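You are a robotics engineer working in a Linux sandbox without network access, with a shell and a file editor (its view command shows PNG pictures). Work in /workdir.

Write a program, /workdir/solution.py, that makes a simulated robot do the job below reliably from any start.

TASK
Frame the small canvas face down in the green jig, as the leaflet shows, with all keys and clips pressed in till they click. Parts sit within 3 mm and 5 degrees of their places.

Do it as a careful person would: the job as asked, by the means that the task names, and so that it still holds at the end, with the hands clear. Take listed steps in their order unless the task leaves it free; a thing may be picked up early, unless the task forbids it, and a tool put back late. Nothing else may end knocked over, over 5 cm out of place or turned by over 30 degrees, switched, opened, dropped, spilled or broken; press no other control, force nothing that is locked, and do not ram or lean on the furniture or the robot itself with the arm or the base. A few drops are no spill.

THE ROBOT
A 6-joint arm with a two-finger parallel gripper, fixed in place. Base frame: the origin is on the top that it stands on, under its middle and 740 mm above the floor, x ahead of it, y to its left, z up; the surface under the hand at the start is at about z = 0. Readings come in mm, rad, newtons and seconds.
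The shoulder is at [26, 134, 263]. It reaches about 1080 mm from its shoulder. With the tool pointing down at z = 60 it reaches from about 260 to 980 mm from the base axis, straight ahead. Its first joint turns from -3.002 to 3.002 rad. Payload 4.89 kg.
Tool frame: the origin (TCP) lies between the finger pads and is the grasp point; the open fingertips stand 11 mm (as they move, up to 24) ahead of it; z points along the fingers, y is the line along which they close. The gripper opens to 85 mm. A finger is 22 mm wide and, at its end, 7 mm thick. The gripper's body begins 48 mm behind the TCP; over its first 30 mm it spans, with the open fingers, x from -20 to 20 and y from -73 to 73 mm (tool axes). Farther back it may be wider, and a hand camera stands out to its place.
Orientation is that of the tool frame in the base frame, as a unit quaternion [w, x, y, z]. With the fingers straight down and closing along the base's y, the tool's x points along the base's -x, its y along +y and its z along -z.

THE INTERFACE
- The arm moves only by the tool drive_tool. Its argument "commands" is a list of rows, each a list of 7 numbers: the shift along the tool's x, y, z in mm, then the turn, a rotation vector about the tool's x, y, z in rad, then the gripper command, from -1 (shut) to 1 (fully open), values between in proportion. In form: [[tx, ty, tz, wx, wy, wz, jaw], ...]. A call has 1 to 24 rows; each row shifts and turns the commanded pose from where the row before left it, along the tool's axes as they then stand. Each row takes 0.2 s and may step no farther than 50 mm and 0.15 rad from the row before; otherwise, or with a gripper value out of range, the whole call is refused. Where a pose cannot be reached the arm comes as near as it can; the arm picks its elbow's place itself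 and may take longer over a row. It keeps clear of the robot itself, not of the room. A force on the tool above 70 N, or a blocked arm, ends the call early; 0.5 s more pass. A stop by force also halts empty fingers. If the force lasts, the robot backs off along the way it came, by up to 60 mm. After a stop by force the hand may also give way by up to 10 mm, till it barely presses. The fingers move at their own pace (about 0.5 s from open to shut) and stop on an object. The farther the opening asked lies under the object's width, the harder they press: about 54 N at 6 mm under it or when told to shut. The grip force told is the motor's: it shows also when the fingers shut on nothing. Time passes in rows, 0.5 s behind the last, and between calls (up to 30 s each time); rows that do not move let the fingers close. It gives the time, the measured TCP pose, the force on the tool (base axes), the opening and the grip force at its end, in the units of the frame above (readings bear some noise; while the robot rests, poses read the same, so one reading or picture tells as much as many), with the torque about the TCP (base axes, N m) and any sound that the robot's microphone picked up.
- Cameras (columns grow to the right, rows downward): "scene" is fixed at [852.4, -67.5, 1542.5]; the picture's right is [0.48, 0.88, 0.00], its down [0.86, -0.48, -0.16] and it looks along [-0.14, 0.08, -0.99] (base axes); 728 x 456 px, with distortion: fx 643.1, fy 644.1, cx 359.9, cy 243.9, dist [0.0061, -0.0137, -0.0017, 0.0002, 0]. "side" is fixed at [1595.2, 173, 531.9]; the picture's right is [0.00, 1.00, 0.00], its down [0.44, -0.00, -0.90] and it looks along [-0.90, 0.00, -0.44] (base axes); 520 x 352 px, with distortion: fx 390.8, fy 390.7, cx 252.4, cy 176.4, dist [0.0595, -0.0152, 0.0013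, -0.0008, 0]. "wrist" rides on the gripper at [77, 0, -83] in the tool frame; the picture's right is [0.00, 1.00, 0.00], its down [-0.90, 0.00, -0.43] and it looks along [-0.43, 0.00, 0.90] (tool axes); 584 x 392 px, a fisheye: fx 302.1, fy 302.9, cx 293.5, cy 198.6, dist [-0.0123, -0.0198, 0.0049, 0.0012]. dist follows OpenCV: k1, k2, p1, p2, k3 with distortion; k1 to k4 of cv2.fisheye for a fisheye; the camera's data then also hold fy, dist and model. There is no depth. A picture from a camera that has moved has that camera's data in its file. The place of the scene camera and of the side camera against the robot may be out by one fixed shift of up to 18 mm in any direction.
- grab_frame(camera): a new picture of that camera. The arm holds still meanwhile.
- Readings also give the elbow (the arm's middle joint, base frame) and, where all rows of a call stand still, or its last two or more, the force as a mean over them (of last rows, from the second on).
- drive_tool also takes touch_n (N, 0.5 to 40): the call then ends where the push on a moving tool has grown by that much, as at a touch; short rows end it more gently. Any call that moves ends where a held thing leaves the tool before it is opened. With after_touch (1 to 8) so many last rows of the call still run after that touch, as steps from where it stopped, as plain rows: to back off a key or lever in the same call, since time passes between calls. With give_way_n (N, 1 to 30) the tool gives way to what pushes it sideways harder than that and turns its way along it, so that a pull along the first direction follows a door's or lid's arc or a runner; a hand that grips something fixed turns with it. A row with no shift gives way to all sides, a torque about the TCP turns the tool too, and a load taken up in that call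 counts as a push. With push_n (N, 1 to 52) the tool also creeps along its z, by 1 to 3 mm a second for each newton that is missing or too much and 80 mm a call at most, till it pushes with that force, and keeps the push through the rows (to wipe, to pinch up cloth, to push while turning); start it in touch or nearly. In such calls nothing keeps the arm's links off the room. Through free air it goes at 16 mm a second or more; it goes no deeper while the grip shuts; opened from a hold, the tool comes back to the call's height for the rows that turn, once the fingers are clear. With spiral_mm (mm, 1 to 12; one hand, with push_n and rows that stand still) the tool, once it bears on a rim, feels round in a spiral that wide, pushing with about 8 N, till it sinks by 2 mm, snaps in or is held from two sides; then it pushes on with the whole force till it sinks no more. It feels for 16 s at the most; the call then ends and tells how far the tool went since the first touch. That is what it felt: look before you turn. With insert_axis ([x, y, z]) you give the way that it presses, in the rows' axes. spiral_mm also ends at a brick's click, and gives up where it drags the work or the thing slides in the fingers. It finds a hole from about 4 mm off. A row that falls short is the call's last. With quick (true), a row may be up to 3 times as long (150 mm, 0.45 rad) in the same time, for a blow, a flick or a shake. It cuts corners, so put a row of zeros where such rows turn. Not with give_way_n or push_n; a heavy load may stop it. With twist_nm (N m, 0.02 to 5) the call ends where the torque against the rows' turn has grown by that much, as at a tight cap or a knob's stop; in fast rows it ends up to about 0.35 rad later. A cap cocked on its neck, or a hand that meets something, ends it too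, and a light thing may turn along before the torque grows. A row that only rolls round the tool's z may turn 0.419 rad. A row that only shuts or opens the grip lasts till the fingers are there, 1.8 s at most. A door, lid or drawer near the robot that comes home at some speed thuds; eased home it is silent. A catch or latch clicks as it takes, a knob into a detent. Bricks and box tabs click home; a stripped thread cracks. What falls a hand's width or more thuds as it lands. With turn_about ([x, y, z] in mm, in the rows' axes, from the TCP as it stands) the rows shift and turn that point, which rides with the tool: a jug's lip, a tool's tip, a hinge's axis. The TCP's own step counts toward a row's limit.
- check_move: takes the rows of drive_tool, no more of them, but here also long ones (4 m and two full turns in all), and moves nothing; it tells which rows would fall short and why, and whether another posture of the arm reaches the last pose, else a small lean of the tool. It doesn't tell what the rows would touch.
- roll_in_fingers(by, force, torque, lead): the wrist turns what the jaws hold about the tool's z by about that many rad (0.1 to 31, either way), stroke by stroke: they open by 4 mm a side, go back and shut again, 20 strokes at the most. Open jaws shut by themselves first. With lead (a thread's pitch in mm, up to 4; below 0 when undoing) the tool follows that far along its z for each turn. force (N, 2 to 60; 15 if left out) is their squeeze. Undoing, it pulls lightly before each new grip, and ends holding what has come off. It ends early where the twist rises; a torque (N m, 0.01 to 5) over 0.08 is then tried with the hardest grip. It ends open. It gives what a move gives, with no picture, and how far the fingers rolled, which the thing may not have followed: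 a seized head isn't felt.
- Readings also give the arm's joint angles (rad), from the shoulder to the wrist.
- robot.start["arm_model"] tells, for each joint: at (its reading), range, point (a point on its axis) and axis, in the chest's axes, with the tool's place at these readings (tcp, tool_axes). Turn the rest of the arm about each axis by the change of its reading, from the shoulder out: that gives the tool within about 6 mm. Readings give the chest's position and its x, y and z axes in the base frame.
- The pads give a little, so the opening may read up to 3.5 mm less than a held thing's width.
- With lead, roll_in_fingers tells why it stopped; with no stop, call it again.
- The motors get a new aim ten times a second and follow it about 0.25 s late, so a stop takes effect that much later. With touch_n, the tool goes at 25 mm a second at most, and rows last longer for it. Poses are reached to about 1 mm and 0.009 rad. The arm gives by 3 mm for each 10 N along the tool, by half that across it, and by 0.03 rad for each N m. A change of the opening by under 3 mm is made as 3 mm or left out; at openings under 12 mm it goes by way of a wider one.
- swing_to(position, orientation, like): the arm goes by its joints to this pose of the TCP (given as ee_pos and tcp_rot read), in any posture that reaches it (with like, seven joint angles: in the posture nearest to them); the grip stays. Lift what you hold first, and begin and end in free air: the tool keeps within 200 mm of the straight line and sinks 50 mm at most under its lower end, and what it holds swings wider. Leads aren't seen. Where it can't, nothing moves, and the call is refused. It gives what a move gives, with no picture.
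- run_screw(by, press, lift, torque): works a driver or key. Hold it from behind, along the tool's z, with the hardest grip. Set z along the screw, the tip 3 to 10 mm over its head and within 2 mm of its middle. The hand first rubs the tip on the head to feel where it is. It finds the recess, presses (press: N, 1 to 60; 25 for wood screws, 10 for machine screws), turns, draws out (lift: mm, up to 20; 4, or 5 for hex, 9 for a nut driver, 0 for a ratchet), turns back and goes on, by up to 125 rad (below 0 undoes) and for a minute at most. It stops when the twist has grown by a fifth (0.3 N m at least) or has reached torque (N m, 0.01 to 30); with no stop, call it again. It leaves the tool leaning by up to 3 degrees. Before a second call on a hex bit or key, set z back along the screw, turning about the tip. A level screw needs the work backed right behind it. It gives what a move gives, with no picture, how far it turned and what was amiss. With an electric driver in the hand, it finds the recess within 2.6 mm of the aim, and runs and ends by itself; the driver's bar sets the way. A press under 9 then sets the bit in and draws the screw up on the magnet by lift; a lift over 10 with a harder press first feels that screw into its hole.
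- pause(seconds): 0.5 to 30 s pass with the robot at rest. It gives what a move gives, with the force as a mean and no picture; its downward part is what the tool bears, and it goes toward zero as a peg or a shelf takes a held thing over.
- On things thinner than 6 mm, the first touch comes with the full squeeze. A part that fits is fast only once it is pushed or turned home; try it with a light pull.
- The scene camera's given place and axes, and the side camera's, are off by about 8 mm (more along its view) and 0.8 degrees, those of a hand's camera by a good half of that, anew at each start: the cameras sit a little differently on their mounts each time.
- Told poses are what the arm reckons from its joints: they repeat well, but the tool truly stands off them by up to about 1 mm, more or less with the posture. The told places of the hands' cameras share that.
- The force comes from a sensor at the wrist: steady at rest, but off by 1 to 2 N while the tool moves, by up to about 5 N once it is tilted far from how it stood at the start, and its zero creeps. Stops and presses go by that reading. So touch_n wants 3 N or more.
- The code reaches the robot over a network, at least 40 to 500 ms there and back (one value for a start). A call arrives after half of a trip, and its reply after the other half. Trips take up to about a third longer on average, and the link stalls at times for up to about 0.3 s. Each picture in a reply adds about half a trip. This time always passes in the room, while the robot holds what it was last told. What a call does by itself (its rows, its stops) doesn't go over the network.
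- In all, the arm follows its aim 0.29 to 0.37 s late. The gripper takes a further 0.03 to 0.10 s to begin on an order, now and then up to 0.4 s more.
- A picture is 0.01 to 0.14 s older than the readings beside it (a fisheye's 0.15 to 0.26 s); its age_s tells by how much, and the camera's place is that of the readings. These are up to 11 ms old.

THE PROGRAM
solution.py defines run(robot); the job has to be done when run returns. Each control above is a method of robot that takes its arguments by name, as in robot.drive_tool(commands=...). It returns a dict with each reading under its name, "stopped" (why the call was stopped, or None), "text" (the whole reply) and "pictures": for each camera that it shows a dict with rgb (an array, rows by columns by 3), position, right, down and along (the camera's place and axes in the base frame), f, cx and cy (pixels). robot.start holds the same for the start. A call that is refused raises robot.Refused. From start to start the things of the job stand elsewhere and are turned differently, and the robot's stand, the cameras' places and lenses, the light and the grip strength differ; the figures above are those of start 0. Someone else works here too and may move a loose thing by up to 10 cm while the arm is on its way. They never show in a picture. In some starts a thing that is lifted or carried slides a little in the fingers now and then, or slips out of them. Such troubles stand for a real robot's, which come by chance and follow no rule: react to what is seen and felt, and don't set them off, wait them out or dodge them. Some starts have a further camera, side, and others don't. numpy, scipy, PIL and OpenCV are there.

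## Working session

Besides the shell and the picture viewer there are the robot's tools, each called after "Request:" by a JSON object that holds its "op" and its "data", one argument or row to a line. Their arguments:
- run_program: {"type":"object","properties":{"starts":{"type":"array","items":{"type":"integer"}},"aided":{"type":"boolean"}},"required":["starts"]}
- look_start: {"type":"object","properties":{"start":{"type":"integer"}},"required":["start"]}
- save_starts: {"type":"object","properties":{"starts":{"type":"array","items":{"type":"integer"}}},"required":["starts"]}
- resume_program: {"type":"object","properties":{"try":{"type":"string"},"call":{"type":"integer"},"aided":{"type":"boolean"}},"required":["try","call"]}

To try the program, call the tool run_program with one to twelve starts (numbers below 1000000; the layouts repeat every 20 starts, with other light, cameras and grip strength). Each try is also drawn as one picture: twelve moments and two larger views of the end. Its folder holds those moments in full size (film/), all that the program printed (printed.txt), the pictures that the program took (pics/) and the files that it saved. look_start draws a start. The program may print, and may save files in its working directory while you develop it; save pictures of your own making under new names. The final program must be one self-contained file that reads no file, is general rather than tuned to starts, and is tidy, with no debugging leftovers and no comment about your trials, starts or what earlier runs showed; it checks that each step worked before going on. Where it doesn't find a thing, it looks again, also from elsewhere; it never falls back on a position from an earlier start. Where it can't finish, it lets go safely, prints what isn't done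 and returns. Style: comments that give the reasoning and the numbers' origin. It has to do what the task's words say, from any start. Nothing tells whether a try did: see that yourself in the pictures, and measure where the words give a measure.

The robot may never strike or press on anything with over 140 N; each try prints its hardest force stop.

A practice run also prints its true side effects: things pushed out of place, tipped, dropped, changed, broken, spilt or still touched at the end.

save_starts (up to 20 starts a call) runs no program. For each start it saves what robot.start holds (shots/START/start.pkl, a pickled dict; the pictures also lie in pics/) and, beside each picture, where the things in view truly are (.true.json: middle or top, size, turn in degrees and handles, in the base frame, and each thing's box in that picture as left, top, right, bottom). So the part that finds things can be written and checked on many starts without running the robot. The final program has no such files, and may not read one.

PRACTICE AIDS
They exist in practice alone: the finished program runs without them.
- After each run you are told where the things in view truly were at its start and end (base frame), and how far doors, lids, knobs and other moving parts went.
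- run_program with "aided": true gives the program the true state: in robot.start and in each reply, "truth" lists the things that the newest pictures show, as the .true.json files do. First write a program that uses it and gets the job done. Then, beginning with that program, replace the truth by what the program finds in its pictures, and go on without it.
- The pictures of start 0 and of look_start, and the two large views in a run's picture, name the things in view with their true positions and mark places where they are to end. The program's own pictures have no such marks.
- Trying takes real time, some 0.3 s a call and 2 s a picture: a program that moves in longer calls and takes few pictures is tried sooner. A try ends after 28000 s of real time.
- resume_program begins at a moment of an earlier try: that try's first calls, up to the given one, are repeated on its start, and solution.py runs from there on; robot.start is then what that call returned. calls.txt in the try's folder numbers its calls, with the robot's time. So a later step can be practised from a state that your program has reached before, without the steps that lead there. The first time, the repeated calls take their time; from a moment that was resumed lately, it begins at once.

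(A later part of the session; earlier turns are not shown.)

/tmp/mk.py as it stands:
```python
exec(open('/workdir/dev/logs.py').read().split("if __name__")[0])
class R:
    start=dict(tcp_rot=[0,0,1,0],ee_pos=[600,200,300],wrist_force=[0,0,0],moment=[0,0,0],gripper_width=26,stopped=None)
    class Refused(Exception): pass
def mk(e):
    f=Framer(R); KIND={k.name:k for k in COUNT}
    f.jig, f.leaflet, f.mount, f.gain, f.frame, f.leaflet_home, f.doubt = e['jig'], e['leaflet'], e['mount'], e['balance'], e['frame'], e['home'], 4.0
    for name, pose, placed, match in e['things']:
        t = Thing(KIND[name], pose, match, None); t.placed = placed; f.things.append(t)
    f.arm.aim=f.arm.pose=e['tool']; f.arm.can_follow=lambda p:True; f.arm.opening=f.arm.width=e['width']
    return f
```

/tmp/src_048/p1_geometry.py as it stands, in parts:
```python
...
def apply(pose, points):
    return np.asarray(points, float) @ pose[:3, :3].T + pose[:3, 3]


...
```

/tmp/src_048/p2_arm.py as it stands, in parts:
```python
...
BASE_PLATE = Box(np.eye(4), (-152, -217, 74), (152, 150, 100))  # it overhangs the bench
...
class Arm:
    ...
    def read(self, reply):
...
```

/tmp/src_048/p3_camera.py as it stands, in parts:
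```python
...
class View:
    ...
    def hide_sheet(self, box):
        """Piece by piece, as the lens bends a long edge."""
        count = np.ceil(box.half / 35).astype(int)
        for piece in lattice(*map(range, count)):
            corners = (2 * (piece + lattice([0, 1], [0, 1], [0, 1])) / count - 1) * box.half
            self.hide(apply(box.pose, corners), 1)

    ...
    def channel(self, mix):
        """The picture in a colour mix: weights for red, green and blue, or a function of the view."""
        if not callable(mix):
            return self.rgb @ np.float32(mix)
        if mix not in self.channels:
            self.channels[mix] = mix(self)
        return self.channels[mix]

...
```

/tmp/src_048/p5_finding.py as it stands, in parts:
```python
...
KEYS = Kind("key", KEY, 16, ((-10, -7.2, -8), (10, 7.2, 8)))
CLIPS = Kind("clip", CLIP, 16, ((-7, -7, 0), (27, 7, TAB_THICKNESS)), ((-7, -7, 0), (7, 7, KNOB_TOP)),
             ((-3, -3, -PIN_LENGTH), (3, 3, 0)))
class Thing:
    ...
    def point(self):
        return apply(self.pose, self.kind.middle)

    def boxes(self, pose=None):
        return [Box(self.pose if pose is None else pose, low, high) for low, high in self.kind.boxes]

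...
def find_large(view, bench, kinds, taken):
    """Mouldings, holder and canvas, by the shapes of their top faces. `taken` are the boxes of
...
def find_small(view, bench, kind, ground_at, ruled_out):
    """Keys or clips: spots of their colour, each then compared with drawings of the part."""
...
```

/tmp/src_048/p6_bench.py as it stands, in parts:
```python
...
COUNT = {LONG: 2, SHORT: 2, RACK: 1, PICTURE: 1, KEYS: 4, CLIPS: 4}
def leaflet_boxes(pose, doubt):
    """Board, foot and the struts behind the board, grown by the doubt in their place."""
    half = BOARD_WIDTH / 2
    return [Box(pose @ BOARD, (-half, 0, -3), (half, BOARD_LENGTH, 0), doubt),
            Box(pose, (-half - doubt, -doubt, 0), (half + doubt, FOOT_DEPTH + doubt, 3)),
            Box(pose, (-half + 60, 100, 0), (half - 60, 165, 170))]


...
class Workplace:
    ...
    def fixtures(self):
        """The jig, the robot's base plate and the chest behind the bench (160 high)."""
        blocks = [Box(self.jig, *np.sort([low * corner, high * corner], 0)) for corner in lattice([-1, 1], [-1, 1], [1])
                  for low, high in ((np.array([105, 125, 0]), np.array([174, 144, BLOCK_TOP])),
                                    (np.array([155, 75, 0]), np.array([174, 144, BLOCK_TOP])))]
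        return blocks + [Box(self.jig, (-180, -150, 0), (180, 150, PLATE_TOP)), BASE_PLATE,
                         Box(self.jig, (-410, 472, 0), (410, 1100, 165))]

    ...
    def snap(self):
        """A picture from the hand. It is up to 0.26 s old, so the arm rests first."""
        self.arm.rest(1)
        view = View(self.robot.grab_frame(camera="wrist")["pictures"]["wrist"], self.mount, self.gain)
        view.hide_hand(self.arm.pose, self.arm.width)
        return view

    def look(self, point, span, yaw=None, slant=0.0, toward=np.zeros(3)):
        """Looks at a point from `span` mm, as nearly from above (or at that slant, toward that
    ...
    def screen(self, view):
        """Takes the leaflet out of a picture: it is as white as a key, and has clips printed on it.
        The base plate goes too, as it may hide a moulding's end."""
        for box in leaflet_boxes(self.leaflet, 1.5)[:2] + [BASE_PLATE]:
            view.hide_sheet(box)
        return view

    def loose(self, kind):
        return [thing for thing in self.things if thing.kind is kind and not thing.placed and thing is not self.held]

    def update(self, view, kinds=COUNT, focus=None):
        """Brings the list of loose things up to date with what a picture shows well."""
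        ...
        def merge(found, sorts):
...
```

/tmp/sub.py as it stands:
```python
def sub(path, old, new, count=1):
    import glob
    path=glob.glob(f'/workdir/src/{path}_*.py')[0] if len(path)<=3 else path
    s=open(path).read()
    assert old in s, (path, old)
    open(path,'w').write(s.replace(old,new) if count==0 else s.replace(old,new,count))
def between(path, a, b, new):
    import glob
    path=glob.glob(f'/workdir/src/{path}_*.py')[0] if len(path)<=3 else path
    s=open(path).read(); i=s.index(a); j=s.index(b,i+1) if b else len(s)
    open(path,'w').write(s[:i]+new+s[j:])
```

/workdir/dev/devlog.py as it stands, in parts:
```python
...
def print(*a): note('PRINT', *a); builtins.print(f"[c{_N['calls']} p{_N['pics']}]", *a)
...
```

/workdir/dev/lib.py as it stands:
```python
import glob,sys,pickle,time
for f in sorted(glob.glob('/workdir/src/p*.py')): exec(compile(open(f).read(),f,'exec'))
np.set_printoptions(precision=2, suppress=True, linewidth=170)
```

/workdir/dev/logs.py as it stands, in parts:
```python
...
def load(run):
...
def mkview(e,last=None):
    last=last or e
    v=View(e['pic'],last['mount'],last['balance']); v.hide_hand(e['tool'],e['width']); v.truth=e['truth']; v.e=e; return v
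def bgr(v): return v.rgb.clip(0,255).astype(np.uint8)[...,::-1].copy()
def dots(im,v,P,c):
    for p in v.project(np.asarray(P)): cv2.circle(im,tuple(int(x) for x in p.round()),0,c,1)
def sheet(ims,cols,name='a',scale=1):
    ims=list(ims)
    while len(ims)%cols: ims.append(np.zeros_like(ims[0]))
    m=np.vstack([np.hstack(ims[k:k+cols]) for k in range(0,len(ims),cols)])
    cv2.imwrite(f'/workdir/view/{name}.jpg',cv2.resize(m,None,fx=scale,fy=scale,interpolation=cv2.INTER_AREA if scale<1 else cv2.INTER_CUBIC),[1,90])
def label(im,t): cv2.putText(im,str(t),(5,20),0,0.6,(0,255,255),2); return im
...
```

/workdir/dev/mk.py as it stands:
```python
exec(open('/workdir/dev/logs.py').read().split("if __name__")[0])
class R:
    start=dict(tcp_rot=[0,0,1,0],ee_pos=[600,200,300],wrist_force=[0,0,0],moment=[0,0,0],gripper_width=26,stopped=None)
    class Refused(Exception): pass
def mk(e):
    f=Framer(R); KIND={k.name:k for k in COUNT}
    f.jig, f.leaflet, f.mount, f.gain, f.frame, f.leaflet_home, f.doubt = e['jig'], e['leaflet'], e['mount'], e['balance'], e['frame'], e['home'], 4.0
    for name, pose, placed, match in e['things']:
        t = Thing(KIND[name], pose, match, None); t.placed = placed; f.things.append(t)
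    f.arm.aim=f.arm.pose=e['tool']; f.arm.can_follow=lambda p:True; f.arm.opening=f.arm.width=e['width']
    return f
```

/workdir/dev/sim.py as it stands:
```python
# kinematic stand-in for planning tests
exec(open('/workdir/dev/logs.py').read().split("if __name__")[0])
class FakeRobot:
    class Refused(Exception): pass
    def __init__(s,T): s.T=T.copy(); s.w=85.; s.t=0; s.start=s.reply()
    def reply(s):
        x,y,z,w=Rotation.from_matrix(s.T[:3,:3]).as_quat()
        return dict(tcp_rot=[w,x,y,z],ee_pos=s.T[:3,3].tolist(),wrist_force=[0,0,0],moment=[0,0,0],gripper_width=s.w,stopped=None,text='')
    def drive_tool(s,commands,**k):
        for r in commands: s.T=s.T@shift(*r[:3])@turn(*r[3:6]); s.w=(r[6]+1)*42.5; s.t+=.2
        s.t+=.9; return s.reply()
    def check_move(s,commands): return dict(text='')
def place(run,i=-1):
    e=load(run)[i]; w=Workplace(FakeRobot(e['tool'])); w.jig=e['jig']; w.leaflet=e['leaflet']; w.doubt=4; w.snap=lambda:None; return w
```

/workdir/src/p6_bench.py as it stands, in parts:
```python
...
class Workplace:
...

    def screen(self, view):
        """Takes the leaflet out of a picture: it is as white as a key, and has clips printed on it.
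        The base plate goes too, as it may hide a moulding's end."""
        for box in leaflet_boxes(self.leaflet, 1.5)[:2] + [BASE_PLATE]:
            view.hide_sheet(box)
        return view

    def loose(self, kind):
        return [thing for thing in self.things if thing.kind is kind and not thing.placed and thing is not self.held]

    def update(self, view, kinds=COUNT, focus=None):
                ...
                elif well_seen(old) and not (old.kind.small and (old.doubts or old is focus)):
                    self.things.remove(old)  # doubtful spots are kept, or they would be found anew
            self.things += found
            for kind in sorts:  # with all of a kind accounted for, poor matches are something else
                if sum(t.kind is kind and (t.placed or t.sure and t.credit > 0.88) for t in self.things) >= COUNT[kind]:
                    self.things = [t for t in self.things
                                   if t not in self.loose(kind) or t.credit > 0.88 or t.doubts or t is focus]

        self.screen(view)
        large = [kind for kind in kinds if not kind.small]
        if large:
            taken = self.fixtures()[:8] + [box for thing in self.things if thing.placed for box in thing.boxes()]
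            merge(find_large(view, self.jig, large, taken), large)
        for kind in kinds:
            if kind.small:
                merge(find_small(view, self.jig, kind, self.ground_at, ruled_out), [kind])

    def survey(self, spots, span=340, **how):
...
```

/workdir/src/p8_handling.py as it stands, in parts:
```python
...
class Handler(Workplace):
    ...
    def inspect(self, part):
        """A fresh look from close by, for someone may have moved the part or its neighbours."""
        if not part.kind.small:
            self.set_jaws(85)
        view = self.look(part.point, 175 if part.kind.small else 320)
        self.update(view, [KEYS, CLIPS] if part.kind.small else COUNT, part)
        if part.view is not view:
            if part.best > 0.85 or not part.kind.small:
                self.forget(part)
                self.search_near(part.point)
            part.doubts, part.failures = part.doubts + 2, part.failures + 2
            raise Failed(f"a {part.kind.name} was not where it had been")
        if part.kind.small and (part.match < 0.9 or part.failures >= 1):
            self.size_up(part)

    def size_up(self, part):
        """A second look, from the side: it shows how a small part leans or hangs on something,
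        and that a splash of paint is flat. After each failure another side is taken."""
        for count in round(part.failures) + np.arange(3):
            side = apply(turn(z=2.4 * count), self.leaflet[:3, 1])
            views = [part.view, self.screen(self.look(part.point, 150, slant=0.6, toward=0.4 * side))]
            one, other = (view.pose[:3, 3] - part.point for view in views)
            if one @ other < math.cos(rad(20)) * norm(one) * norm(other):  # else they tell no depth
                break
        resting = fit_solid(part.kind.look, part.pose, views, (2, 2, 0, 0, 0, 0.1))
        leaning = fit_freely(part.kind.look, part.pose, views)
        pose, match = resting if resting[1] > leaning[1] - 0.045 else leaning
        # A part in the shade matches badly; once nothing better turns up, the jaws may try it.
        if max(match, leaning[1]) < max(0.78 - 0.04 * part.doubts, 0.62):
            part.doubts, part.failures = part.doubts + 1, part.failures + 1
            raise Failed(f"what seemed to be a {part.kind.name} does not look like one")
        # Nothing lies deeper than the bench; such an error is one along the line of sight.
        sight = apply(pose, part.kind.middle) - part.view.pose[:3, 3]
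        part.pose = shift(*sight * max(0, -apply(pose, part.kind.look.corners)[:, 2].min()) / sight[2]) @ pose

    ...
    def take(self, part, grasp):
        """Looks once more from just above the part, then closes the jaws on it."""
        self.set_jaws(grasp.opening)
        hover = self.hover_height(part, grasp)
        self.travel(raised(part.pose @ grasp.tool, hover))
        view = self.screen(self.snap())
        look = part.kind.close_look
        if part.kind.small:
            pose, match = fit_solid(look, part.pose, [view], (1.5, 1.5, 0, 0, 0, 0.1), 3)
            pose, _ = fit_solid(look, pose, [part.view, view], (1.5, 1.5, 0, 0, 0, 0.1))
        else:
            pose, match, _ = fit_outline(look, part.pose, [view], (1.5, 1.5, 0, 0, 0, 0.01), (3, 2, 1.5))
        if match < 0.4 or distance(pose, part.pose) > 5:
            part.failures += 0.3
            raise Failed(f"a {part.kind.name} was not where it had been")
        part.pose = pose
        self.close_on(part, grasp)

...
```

```bash
cd /workdir; cat src/p4*; cat /tmp/sub.py; cat /tmp/b1.py
```

```text
# ----------------------------------------------------------------------------------------
# The things: sizes in mm, measured with the hand camera and the jaws
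# ----------------------------------------------------------------------------------------

# Colour mixes (red, green, blue) in which a material stands out from its surroundings.
WOOD = (1.0, -0.7, 1.0)    # brass and the green plate come out as dark as the bench
WARM = (1.0, 0.0, -0.6)    # wood and gilding alike
WHITE = (0.0, 0.0, 1.0)    # wood and brass have little blue
BENCH_GREY = 60.0          # pictures are scaled so that the bench is this bright


def brass(view):
    """Polished brass shows anything from olive to white, so on the dark bench brightness counts.
    Near wood or cloth only its hue does: that mix is zero for both of them, but grainier."""
    red, green, blue = np.moveaxis(cv2.GaussianBlur(view.rgb, (0, 0), 0.8), -1, 0)
    bright, yellow = view.channel((0.3, 0.7, -0.7)), view.channel((0.3, 0.7, -0.85))
    hue = 3 * (green - blue - 0.83 * (red - green))
    pale = np.uint8((red > 1.3 * BENCH_GREY) & (hue < 0.45 * yellow))
    zoom = view.pose[2, 3] / view.focal[0] / BAR_CELL
    pale = cv2.dilate(backdrop(cv2.resize(pale, None, fx=zoom, fy=zoom)), np.ones((25, 25)))
    on_pale = np.minimum(yellow, hue).clip(0.15 * BENCH_GREY) + 0.15 * BENCH_GREY  # level with the bench
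    return np.where(cv2.resize(pale, red.shape[::-1]), on_pale, bright)


# The jig is screwed to the bench; in its axes (x along it, y to the back) the top spans this.
BENCH_MIDDLE, BENCH_HALF = np.array([0.0, 125.0]), np.array([600.0, 350.0])
PLATE_TOP, BLOCK_TOP = 12.0, 22.2
MOULDING_WIDTH, MOULDING_HEIGHT, LIP_WIDTH, LIP_HEIGHT = 34.0, 24.0, 7.0, 6.0
FRAME_LENGTH, FRAME_WIDTH = 310.0, 250.0
FRAME_TOP = PLATE_TOP + MOULDING_HEIGHT
HOLE_OFFSET = 2.0  # the clip's hole lies so far inward of a moulding's middle line
KEY_HEIGHT, CANVAS_HEIGHT, CLOTH_TOP, CROSSBAR_WIDTH, STRETCHER_WIDTH = 16.0, 18.0, 3.0, 22.0, 28.0
KNOB_WIDTH, KNOB_TOP, TAB_THICKNESS, PIN_LENGTH = 14.0, 12.0, 1.6, 10.0
# The leaflet's origin is the middle of its front edge; BOARD has y up its face.
BOARD = shift(z=2.0) @ turn(x=rad(60))
BOARD_WIDTH, BOARD_LENGTH, FOOT_DEPTH = 420.0, 303.0, 193.0


def at_height(corners, z):
    return np.c_[corners, np.full(len(corners), z)]


def rectangle(x0, x1, y0, y1, z):
    return at_height([(x0, y0), (x1, y0), (x1, y1), (x0, y1)], z)


def circle(x, y, radius, z, sides=10):
    angles = np.arange(sides) * math.tau / sides
    return at_height(np.c_[x + radius * np.cos(angles), y + radius * np.sin(angles)], z)


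def moulding_outline(length):
    """Origin under the middle of the body, y toward the lip. Each mitre has half a dovetail
    slot, 10.4 deep, that widens from 7.6 to 15."""
    middle = np.array([length / 2 - 17, 0.0])
    along, into = np.array([-1, 1]) / math.sqrt(2), np.array([-1, -1]) / math.sqrt(2)
    end = np.array([(length / 2, -17), middle - 3.8 * along, middle - 7.5 * along + 10.4 * into,
                    middle + 7.5 * along + 10.4 * into, middle + 3.8 * along, (length / 2 - 34, 17)])
    return Outline(WOOD, [at_height(np.vstack([end, end[::-1] * [-1, 1]]), MOULDING_HEIGHT)],
                   [circle(0, HOLE_OFFSET, 3.4, MOULDING_HEIGHT)], spacing=20)


def moulding_silhouette(length):
    """For the view from between the fingers, which misses the ends. There the gilded lip may be
    as pale as the wood, so its far edge is used, against the ground."""
    x, lip = length / 2 - 40, 17 + LIP_WIDTH
    sides = [[(-x, -17, MOULDING_HEIGHT), (x, -17, MOULDING_HEIGHT)], [(x, lip, LIP_HEIGHT), (-x, lip, LIP_HEIGHT)]]
    return Outline(WARM, [], [circle(0, HOLE_OFFSET, 3.4, MOULDING_HEIGHT)], sides, spacing=3)


BLOCK = np.array([(155.8, 125.8), (105.8, 125.8), (105.8, 143.4), (173.4, 143.4), (173.4, 75.8), (155.8, 75.8)])
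JIG = Outline(WOOD, [at_height(BLOCK * corner, BLOCK_TOP) for corner in lattice([-1, 1], [-1, 1])])
SCREWS = at_height(lattice([-164.6, 164.6], [-134.6, 134.6]), BLOCK_TOP)  # brass, in the blocks' corners
NOTCH = np.array([(180, 75.8), (155.8, 75.8), (155.8, 125.8), (105.8, 125.8), (105.8, 150)])
GREEN_FACE = at_height(np.vstack([NOTCH, NOTCH[::-1] * [-1, 1], -NOTCH, NOTCH[::-1] * [1, -1]]), 0)
HOLDER = Outline(WOOD, [rectangle(-105, 105, -25, 25, 16)], [circle(x, 0, 3.7, 16) for x in (-75, -25, 25, 75)])
CANVAS = Outline(WHITE, [rectangle(-120, 120, -90, 90, CANVAS_HEIGHT)], pale_sides=True)
LEAFLET = Outline(WHITE, [rectangle(-BOARD_WIDTH / 2, BOARD_WIDTH / 2, 0, BOARD_LENGTH, 0)], spacing=15)
SLOT = Outline(WOOD, [], [at_height([(10.4, -7.5), (10.4, 7.5), (0, 3.8), (-10.4, 7.5), (-10.4, -7.5), (0, -3.8)], 0)])
HOLE = Outline(WOOD, [], [circle(0, 0, 3.3, 0, 16)])
KEY_FACE = Outline(WHITE, [at_height([(10, -7.2), (10, 7.2), (0, 3.6), (-10, 7.2), (-10, -7.2), (0, -3.6)], 8)])
FRAME = Outline(WOOD, [rectangle(-155, 155, -125, 125, FRAME_TOP)],
                [rectangle(-121, 121, -91, 91, FRAME_TOP)], spacing=12)


class Solid:
    """A small part made of convex prisms, to be drawn and compared with pictures. Each
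    prism comes with an anchor; drawing the far anchors first hides what should be hidden."""

    def __init__(self, mix, prisms, attitudes):
        self.mix, self.attitudes = mix, attitudes
        self.anchors = np.array([anchor for _, _, _, anchor in prisms], float)
        self.corners, self.faces, normals = np.zeros((0, 3)), [], []
        for k, (base, z0, z1, _) in enumerate(prisms):
            base, n, first = np.asarray(base, float)[:, :2], len(base), len(self.corners)
            self.corners = np.vstack([self.corners, at_height(base, z0), at_height(base, z1)])
            faces = [np.arange(n), n + np.arange(n)]
            faces += [np.array([i, (i + 1) % n, n + (i + 1) % n, n + i]) for i in range(n)]
            self.faces += [(k, first + face) for face in faces]
            sides = np.cross(at_height(np.roll(base, -1, 0) - base, 0), UP)
            normals += [-UP, UP, *(sides / norm(sides, axis=1, keepdims=True))]
        self.normals = np.array(normals)
        self.on_face = self.corners[[face[0] for _, face in self.faces]]
        self.middle = (self.corners.min(0) + self.corners.max(0)) / 2

    def resting(self, attitude, point):
        """The pose with its middle over a point and its lowest corner at that point's height."""
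        corners = apply(attitude, self.corners - self.middle)
        return shift(*point) @ shift(z=-corners[:, 2].min()) @ attitude @ shift(*-self.middle)

    def draw(self, view, pose, origin, size):
        """Two layers for a square of the picture: cover, and light from above."""
        eye = apply(inv(pose), view.pose[:3, 3])
        pixels = (((view.project(apply(pose, self.corners)) - origin) * 3 + 1) * 16).round().astype(np.int32)
        light = (self.normals @ pose[2, :3]).clip(0) * 255
        facing = np.sum((eye - self.on_face) * self.normals, 1) > 0
        layers = np.zeros((3 * size, 3 * size, 2), np.uint8)
        for prism in np.argsort(-norm(self.anchors - eye, axis=1)):
            for (k, face), shown, shade in zip(self.faces, facing, light):
                if k == prism and shown:
                    cv2.fillConvexPoly(layers, pixels[face], (255, shade), shift=4)
        small = cv2.resize(layers, (size, size), interpolation=cv2.INTER_AREA)
        return cv2.GaussianBlur(small.astype(np.float32) / 255, (0, 0), 1.1)


# The key's origin is its middle, x its long axis. It stands, lies on a side or is on end.
KEY = Solid(WHITE, [([(0, -3.6), (10, -7.2), (10, 7.2), (0, 3.6)], -8, 8, (5, 0, 0)),
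                    ([(0, 3.6), (-10, 7.2), (-10, -7.2), (0, -3.6)], -8, 8, (-5, 0, 0))],
            [np.eye(4), turn(x=math.pi / 2), turn(y=math.pi / 2)])
# The clip's origin is on its pin, under the tab; x runs along the tab, z toward the knob.
# It lies on either side, leans on something or stands on its knob; it rests on its pin and
# either end of the tab, hangs on an edge, or rests on its knob with the tab straight up.
CLIP = Solid(brass, [(circle(0, 0, 2.8, 0, 12), -PIN_LENGTH, 0, (0, 0, -0.8)),
                     (rectangle(-7, 27, -7, 7, 0), 0, TAB_THICKNESS, (0, 0, 0.8)),
                     (circle(0, 0, KNOB_WIDTH / 2, 0, 16), TAB_THICKNESS, KNOB_TOP, (0, 0, 2.4))],
             [turn(x=rad(a)) for a in (90, -90, 125, -125, 55, -55, 180)] + [turn(y=rad(a)) for a in (22, 0, -66, -90)])
# Attitudes that tip any way, about 30 degrees apart, for a part that leans on something.
TIPPED = [turn(x=rad(x)) @ turn(y=rad(y)) for y in (-60, -30, 0, 30, 60)
          for x in range(0, 360, 30 if abs(y) < 60 else 60)]
BARS = [cv2.line(np.zeros((31, 31), np.uint8), (15 - x, 15 - y), (15 + x, 15 + y), 1)
        for x, y in circle(0, 0, 15, 0, 36)[:18, :2].round().astype(int).tolist()]
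BAR_CELL = 1.5  # mm a pixel, which makes the bars longer than any small part


def backdrop(image):
    """What is long or wide in an image: bench, plate, mouldings and their edges."""
    return np.max([cv2.morphologyEx(image, cv2.MORPH_OPEN, bar) for bar in BARS], 0)


class Patch:
    """The square of a picture round a small part, in that part's colour mix, less the backdrop.
    What is darker than the backdrop says nothing: shadows, or white for a brass part."""

    def __init__(self, view, solid, point, radius):
        self.view, self.solid = view, solid
        self.size = 2 * math.ceil(radius * view.scale(point)) + 1
        self.origin = view.project(point).round() - self.size // 2
        margin = math.ceil(30 * view.scale(point))
        steps = np.arange(-margin, self.size + margin)
        pixels = self.origin + np.dstack(np.meshgrid(steps, steps))
        image = cv2.GaussianBlur(view.channel(solid.mix), (0, 0), 0.7)
        image = cv2.remap(image, pixels.astype(np.float32), None, cv2.INTER_NEAREST)
        usable = view.shows(pixels)
        image[~usable] = np.percentile(image[usable], 30) if usable.any() else 0.0
        cells = round(len(steps) / view.scale(point) / BAR_CELL)
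        behind = backdrop(cv2.resize(image, (cells, cells), interpolation=cv2.INTER_AREA))
        inner = np.s_[margin:-margin, margin:-margin]
        self.image, self.usable = np.maximum(image - cv2.resize(behind, image.shape), 0)[inner], usable[inner]

    def draw(self, pose):
        return self.solid.draw(self.view, pose, self.origin, self.size)

    def near(self, pose, margin=4.0):
        """The pixels on and just round the part, so that its neighbours do not count."""
        cover = (self.draw(pose)[..., 0] < 0.3).astype(np.uint8)
        return self.usable & (cv2.distanceTransform(cover, cv2.DIST_L2, 3) < margin * self.view.scale(pose[:3, 3]))

    def colour(self, pose):
        """Mean colour of the brighter third of what the part covers."""
        row, column = np.nonzero((self.draw(pose)[..., 0] > 0.6) & self.usable)
        colours = self.view.rgb[row + int(self.origin[1]), column + int(self.origin[0])]
        return colours[np.argsort(-colours[:, 1])[:1 + len(colours) // 3]].mean(0) if len(colours) else np.ones(3)

    def misses(self, pose, pixels):
        """What the drawing leaves unexplained; the squares sum to 1 where it explains nothing."""
        wanted = self.image[pixels] - self.image[pixels].mean()
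        layers = self.draw(pose)[pixels]
        layers = layers - layers.mean(0)
        weights = np.linalg.solve(layers.T @ layers + 1e-3 * np.eye(2), layers.T @ wanted)
        if weights.sum() < 0:
            weights *= 0
        return (wanted - layers @ weights) / (norm(wanted) + 1e-6)


def fit_solid(solid, pose, views, leeway, rounds=6):
    """Moves a pose, about the part's middle and along the base axes, till the drawing matches
    the views. Returns it with the share of the contrast that it explains."""
    centre = apply(pose, solid.middle)
    pivot = shift(*centre)
    patches = [Patch(view, solid, centre, 28) for view in views]
    spread, free = np.array(leeway, float), np.flatnonzero(leeway)
    probe = np.array([0.35, 0.35, 0.35, 0.03, 0.03, 0.03])  # about a pixel's worth each

    def placed(x):
        return pivot @ wiggle(x) @ inv(pivot) @ pose

    x, match = np.zeros(6), 0.0
    for _ in range(rounds):
        areas = [(patch, patch.near(placed(x))) for patch in patches]
        areas = [(patch, pixels) for patch, pixels in areas if pixels.sum() > 40]
        if not areas:
            return pose, 0.0

        def misses(x):
            return np.concatenate([patch.misses(placed(x), pixels) for patch, pixels in areas])

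        miss = misses(x)
        match = 1 - miss @ miss / len(areas)
        slopes = np.column_stack([(misses(x + d) - misses(x - d)) / 2 for d in np.diag(probe)[free]])
        prior = 0.03 * probe[free] / spread[free]
        step = -np.linalg.solve(slopes.T @ slopes + np.diag(prior ** 2),
                                slopes.T @ miss + prior ** 2 * x[free] / probe[free])
        x[free] += (1.3 * step).clip(-5, 5) * probe[free]
        if np.abs(step).max() < 0.15:
            break
    return placed(x), match


def search_solid(solid, point, view, attitudes, reach=12.0, keep=4):
    """Tries each attitude at each turn near a point of the ground: [(match, pose)], best first."""
    centre = point + 8 * UP
    wide = Patch(view, solid, centre, 22 + reach)
    margin = round(reach * view.scale(centre))
    along_ground = inv((view.project(centre + np.eye(3)[:2]) - view.project(centre)).T)
    found = []
    for attitude in attitudes:
        tries = []
        for yaw in np.arange(0, math.tau, rad(15)):
            pose = solid.resting(turn(z=yaw) @ attitude, point)
            layers = solid.draw(view, pose, wide.origin + margin, wide.size - 2 * margin)
            # Bright on the lit faces, dark in a band round them, nothing asked farther out.
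            look = layers[..., 1] + 0.15 * layers[..., 0]
            look -= cv2.GaussianBlur(look, (0, 0), 3 * view.scale(centre))
            _, score, _, spot = cv2.minMaxLoc(cv2.matchTemplate(wide.image, look / norm(look), cv2.TM_CCORR))
            tries.append((score, shift(*along_ground @ (np.array(spot) - margin)) @ pose))
        found += sorted(tries, key=lambda t: -t[0])[:2]
    found.sort(key=lambda t: -t[0])
    fits = [fit_solid(solid, pose, [view], (3, 3, 0, 0, 0, 0.3), 4)[::-1] for _, pose in found[:keep]]
    return sorted(fits, key=lambda t: -t[0])


def fit_freely(solid, pose, views):
    """For a small part that may lean or hang on something: each attitude that suits the first
    view is slid along the line of sight till it suits the second, then set free altogether."""
    centre, fits = apply(pose, solid.middle), []
    ground = np.r_[centre[:2], apply(pose, solid.corners)[:, 2].min()]
    for _, guess in search_solid(solid, ground, views[0], solid.attitudes + TIPPED, keep=12):
        sight = apply(guess, solid.middle) - views[0].pose[:3, 3]
        patch = Patch(views[1], solid, apply(guess, solid.middle), 44)
        slid = [shift(*sight * height / sight[2]) @ guess for height in np.arange(-20, 21, 1.5)]
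        guess = max(slid, key=lambda pose: np.sum(patch.image * patch.draw(pose).sum(-1)))
        fits.append(fit_solid(solid, guess, views, (3, 3, 3, 0.25, 0.25, 0.25), 10))
    return max(fits, key=lambda fit: fit[1])


def sub(path, old, new, count=1):
    import glob
    path=glob.glob(f'/workdir/src/{path}_*.py')[0] if len(path)<=3 else path
    s=open(path).read()
    assert old in s, (path, old)
    open(path,'w').write(s.replace(old,new) if count==0 else s.replace(old,new,count))
def between(path, a, b, new):
    import glob
    path=glob.glob(f'/workdir/src/{path}_*.py')[0] if len(path)<=3 else path
    s=open(path).read(); i=s.index(a); j=s.index(b,i+1) if b else len(s)
    open(path,'w').write(s[:i]+new+s[j:])
exec(open('/workdir/dev/mk.py').read())
import glob
def top(length):
    x=length/2-40
    return Outline(WOOD, [], [circle(0, HOLE_OFFSET, 3.4, MOULDING_HEIGHT)], [[(-x,-17,24),(x,-17,24)],[(x,17,24),(-x,17,24)]], spacing=3)
TOP={'long moulding':top(310),'short moulding':top(250)}
KIND={k.name:k for k in COUNT}
rows=[]
for run in sorted(glob.glob('runs/048_*')+glob.glob('runs/038_*')):
    run=run[5:]
    for i,e in enumerate(load(run)):
        if not e['by'].startswith('bring') or 'moulding' not in e['held'][0]: continue
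        kind=KIND[e['held'][0]]; grasp=e['held'][1]; reck=e['tool']@inv(grasp); v=mkview(e)
        closing=np.abs(grasp[:3,1])
        leeway = np.r_[np.interp(closing, [0, 1], [4, 1]), np.interp(closing, [0, 1], [0.004, 0.06])]
        out=[]
        for look in (kind.close_look, TOP[kind.name], kind.look):
            pose,share,_=fit_outline(look,reck,[v],leeway,(8,5,3,2,1.5))
            d=inv(reck)@pose; out.append(np.r_[share,d[:3,3],np.degrees(turn_between(np.eye(4),d))[1]])
        rows.append(out)
        if abs(out[0][2])>1.5 or norm(out[0][1:4])>2.5 or out[0][0]<0.7: print(run[-2:],i,*[o.round(1) for o in out])
R=np.array(rows); print(len(R))
for k in range(3): print('median',np.median(R[:,k],0).round(2),'p10',np.percentile(R[:,k],10,0).round(2),'p90',np.percentile(R[:,k],90,0).round(2))
```

```bash
cd /workdir; cat dev/logs.py; cat dev/t2.py dev/t2.sh; bash dev/t2.sh 048_start63 780 960 170 | head -90
```

```text
exec(open('/workdir/dev/lib.py').read())
import os
def load(run):
    L=[]
    with open(f'/workdir/runs/{run}/log.pkl','rb') as f:
        while True:
            try: L.append(pickle.load(f))
            except EOFError: break
    if run[:3]<'033':
        w=CAST.get(run,[np.array([1.05,1,.95])]*3)[2]
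        for e in L: e['balance']=np.ravel(e['balance'])[-2:][0]*w[1]/w
    return L
CAST=pickle.load(open('/workdir/dev/cast.pkl','rb'))
def mkview(e,last=None):
    last=last or e
    v=View(e['pic'],last['mount'],last['balance']); v.hide_hand(e['tool'],e['width']); v.truth=e['truth']; v.e=e; return v
def bgr(v): return v.rgb.clip(0,255).astype(np.uint8)[...,::-1].copy()
def dots(im,v,P,c):
    for p in v.project(np.asarray(P)): cv2.circle(im,tuple(int(x) for x in p.round()),0,c,1)
def sheet(ims,cols,name='a',scale=1):
    ims=list(ims)
    while len(ims)%cols: ims.append(np.zeros_like(ims[0]))
    m=np.vstack([np.hstack(ims[k:k+cols]) for k in range(0,len(ims),cols)])
    cv2.imwrite(f'/workdir/view/{name}.jpg',cv2.resize(m,None,fx=scale,fy=scale,interpolation=cv2.INTER_AREA if scale<1 else cv2.INTER_CUBIC),[1,90])
def label(im,t): cv2.putText(im,str(t),(5,20),0,0.6,(0,255,255),2); return im
if __name__=='__main__' and len(sys.argv)>1 and sys.argv[0].endswith('logs.py'):
    L=load(sys.argv[1]); idx=eval(sys.argv[2]) if len(sys.argv)>2 else range(len(L))
    sheet([label(bgr(mkview(L[i])),f"{i} {L[i]['by'][:40]}") for i in idx],int(sys.argv[3]) if len(sys.argv)>3 else 4,scale=float(sys.argv[4]) if len(sys.argv)>4 else .7)
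exec(open('dev/sim.py').read())
for run in ['016_start8','016_start15','016_start18','015_start0','015_start2','015_start4','016_start9','016_start12','016_start16','016_start17','015_start6','015_start3']:
    L=load(run); print(run)
    TL=[[t for t in e['truth'] if t['name']=='leaflet'] for e in L]
    if not any(TL): continue
    for i in range(3,len(L)):
        if L[i]['by'].startswith('look_round'): continue
        tl=next((t[0] for t in TL[i:]+TL[::-1] if t))
        leaf=level([*tl['centre'][:2],0],rad(tl['yaw']))@shift(y=-96.5); B=leaflet_boxes(leaf,0)[0]
        w=Workplace(FakeRobot(L[i-1]['tool'])); w.jig=L[i]['jig']; w.leaflet=L[i]['leaflet']; w.doubt=15 if np.allclose(L[i]['mount'],np.eye(4)) else 4
        P=[]; w.arm.follow=lambda p:P.extend(p)
        try: w.travel(L[i]['tool'])
        except Failed: print('  nw'); continue
        q,c,r=posture(np.array(P)); g=B.gap(c)-r; k,b=np.unravel_index(g.argmin(),g.shape)
        if g.min()<26:
            corner=apply(leaf@BOARD,(-210,303,0))-SHOULDER; a=q[k,0]
            print('  ',i,q[k,:3],'gap',g.min().round(),'ball',b,'corner left/ahead',np.array([corner@[-math.sin(a),math.cos(a),0],corner@[math.cos(a),math.sin(a),0]]).round(),tl['centre'][:2],tl['yaw'])
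#!/bin/bash
grep -v "> check\|fit fit_freely\|fit find_leaflet" /workdir/runs/$1/trace.txt | awk -v a=$2 -v b=$3 '$1>=a && $1<=b' | sed -E 's/ +/ /g; s/stopped in row ([0-9]+): the force on the tool changed by as much as was asked; th/TOUCH r\1/; s/^ //' | cut -d" " -f1,3- | cut -c1-${4:-150}
782 p78 fit take 0.96 [-0.1 0. 0.7 -0. 0.3 -0. ]
782 p78 fit take 0.95 [ 0. 0. -0.4 0. 0.4 -0. ]
782 p78 close_on <clip [361. 60. 7.] m0.96 f0> <g o26 w0.77>
794 p78 = [371.4 60.7 7. ]/175.6 F [-1.59 -0.31 0.76] M [ 0.01 -0.22 -0.04] w 13.5
798 p79 fit stand_clip 1.00 [-0.4 -1. 0. 0. 0. -0. ]
798 p79 sink [137.2 0.1 37. ]/134.9 13.0 1.5 
804 p79 > TOUCH r8 [659.1 262.5 64.3] [ 0.3 -3.3 1.4]
805 p79 = True [137. 0. 36.9]/134.5 F [ 1.8 -4.2 1.6] M [ 0.12 0.01 -0.13] w 13.5
811 p80 tab 179.8 [0.4 0.55] []
811 p80 turn_clip <clip [130. 7. 38.] m0.95 f0> [136.8 -0.1 37. ]/179.9
814 p80 close_on <clip [130. 7. 38.] m0.95 f0> <g o26 w1.27>
822 p80 = [136.8 0.1 37. ]/134.7 F [-0.61 -0.17 0.65] M [ 0.05 -0.1 0.02] w 14.0
829 p81 tab -135.0 [0.72 0.4 ] []
829 p81 press 
842 p81 > snap [659.4 241.8 71. ] [-9.4 -2.9 25.6]
843 p81 = True -1.0 F [-0.3 -0.5 -0.2] M [ 0.08 -0.05 0. ] w 0.0
843 p81 fill <seat clip [-136. -0.]>
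856 p84 make_way <clip [195. 329. 7.] m0.92 f0> <seat clip [-136. -0.]>
856 p84 shift_leaflet <clip [195. 329. 7.] m0.92 f0>
860 p85 slide_leaflet 
878 p87 take <clip [196. 329. 7.] m0.92 f0> <g o44 w0.42>
883 p88 fit take 0.93 [-0.3 0. -0.1 0. 0.1 -0. ]
883 p88 fit take 0.93 [ 0.2 0. 0. 0. -0.1 0. ]
883 p88 close_on <clip [196. 329. 7.] m0.92 f0> <g o44 w0.42>
887 p88 = [196.5 319.4 7. ]/86.8 F [-0.87 -2.87 3.01] M [ 0.17 -0.05 -0.14] w 34.8
887 p88 set_down [250. 260.4 7. ]/176.8
889 p88 > stopped in row 2: the held thing left the tool; the commanded pose is now t [475.7 517.3 53.9] [-0.8 -1.9 0.3]
889 p88 PRINT trying again: stopped in row 2: the held thing left the tool; the commanded pose is now the measured one
889 p88 recover stoppe
890 p88 search_near 
895 p89 fill <seat clip [-136. -0.]>
899 p90 PRINT trying again: a clip was not where it had been
899 p90 recover a clip
899 p90 fill <seat clip [-136. -0.]>
923 p96 fit size_up 0.30 [-0.1 0.1 0.2 1. -0. 0.4]
923 p96 PRINT trying again: what seemed to be a clip does not look like one
923 p96 recover what s
923 p96 fill <seat clip [-136. -0.]>
936 p99 PRINT trying again: a clip was not where it had been
936 p99 recover a clip
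936 p99 fill <seat clip [-136. -0.]>
944 p101 PRINT trying again: a clip was not where it had been
944 p101 recover a clip
944 p101 fill <seat clip [-136. -0.]>
952 p103 PRINT trying again: a clip was not where it had been
952 p103 recover a clip
952 p103 fill <seat clip [-136. -0.]>
960 p105 fit size_up 0.31 [-0. -0. 0. -0.2 -0. -0.1]
960 p105 PRINT trying again: what seemed to be a clip does not look like one
960 p105 recover what s
960 p105 fill <seat clip [-136. -0.]>
```

```bash
cd /workdir; cat > /tmp/e1.py <<'EOF'
exec(open('/tmp/sub.py').read())
between('p6','    def screen(self, view):','    def loose(self, kind):','''    def screen(self, view, kind):
        """Takes the leaflet out of a picture: it is as white as a key, and has clips printed on it.
        Only its blank foot stays for clips, which may lie on it. The base plate goes too, as it may
        hide a moulding's end."""
        view.usable = view.field.copy()
        for box in leaflet_boxes(self.leaflet, 1.5)[:1 if kind is CLIPS else 2] + [BASE_PLATE]:
            view.hide_sheet(box)
        return view

''')
sub('p6','''        self.screen(view)
        large = [kind for kind in kinds if not kind.small]
        if large:
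            taken = self.fixtures()[:8] + [box for thing in self.things if thing.placed for box in thing.boxes()]
            merge(find_large(view, self.jig, large, taken), large)
        for kind in kinds:
            if kind.small:
                merge(find_small(view, self.jig, kind, self.ground_at, ruled_out), [kind])
''','''        large = [kind for kind in kinds if not kind.small]
        if large:
            taken = self.fixtures()[:8] + [box for thing in self.things if thing.placed for box in thing.boxes()]
            merge(find_large(self.screen(view, large[0]), self.jig, large, taken), large)
        for kind in kinds:
            if kind.small:
                merge(find_small(self.screen(view, kind), self.jig, kind, self.ground_at, ruled_out), [kind])
''')
sub('p8','''        self.update(view, [KEYS, CLIPS] if part.kind.small else COUNT, part)
''','''        self.update(view, [KEYS, CLIPS] if part.kind.small else COUNT, part)
        self.screen(view, part.kind)
''')
sub('p8','self.screen(self.look(part.point, 150, slant=0.6, toward=0.4 * side))]','self.screen(self.look(part.point, 150, slant=0.6, toward=0.4 * side), part.kind)]')
sub('p8','view = self.screen(self.snap())','view = self.screen(self.snap(), part.kind)')
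EOF
python3 /tmp/e1.py; grep -n "screen" src/*; cat dev/lib.py
cat > /tmp/c1.py <<'EOF'
exec(open('/workdir/dev/mk.py').read())
L=load('048_start63'); ims=[]
for i in (89,90,121,122,123):
    e=L[i]; f=mk(e); f.things=[t for t in f.things if t.placed or not t.kind.small]; v=mkview(e)
    f.update(v,[KEYS,CLIPS])
    print(i,e['by'][:30],[(t.kind.name,t.point.round().tolist(),round(t.match,2),t.sure,t.pose[2,:3].round(2).tolist()) for t in f.things if t.kind.small and not t.placed])
    im=bgr(v); im[v.usable==0]//=2
    for t in f.things:
        if t.kind.small and not t.placed: dots(im,v,apply(t.pose,t.kind.look.corners),(0,0,255))
    ims.append(label(im,i)); 
    if i in (89,122): ims.append(cv2.cvtColor((v.channel(brass)*2).clip(0,255).astype(np.uint8),cv2.COLOR_GRAY2BGR))
sheet(ims,3,scale=.9)
EOF
export OMP_NUM_THREADS=1; python3 /tmp/c1.py
```

```text
src/p6_bench.py:206:    def screen(self, view, kind):
src/p6_bench.py:258:            merge(find_large(self.screen(view, large[0]), self.jig, large, taken), large)
src/p6_bench.py:261:                merge(find_small(self.screen(view, kind), self.jig, kind, self.ground_at, ruled_out), [kind])
src/p8_handling.py:110:        self.screen(view, part.kind)
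src/p8_handling.py:125:            views = [part.view, self.screen(self.look(part.point, 150, slant=0.6, toward=0.4 * side), part.kind)]
src/p8_handling.py:178:        view = self.screen(self.snap(), part.kind)
import glob,sys,pickle,time
for f in sorted(glob.glob('/workdir/src/p*.py')): exec(compile(open(f).read(),f,'exec'))
np.set_printoptions(precision=2, suppress=True, linewidth=170)
89 look<inspect<fetch<fill<next_p [('clip', [440.0, 505.0, 11.0], np.float64(0.95), np.True_, [0.0, 0.0, -1.0])]
90 look<survey<search<fetch<fill< [('clip', [361.0, 61.0, 17.0], np.float64(0.57), np.False_, [1.0, 0.0, 0.0])]
121 look<survey<search<fetch<fill< []
122 look<survey<search<fetch<fill< [('clip', [447.0, 511.0, 11.0], np.float64(0.62), np.False_, [0.0, 0.0, -1.0]), ('clip', [403.0, 608.0, 17.0], np.float64(0.73), np.False_, [1.0, 0.0, 0.0])]
123 look<inspect<fetch<fill<next_p [('clip', [440.0, 505.0, 11.0], np.float64(0.92), np.True_, [0.0, 0.0, -1.0])]
```

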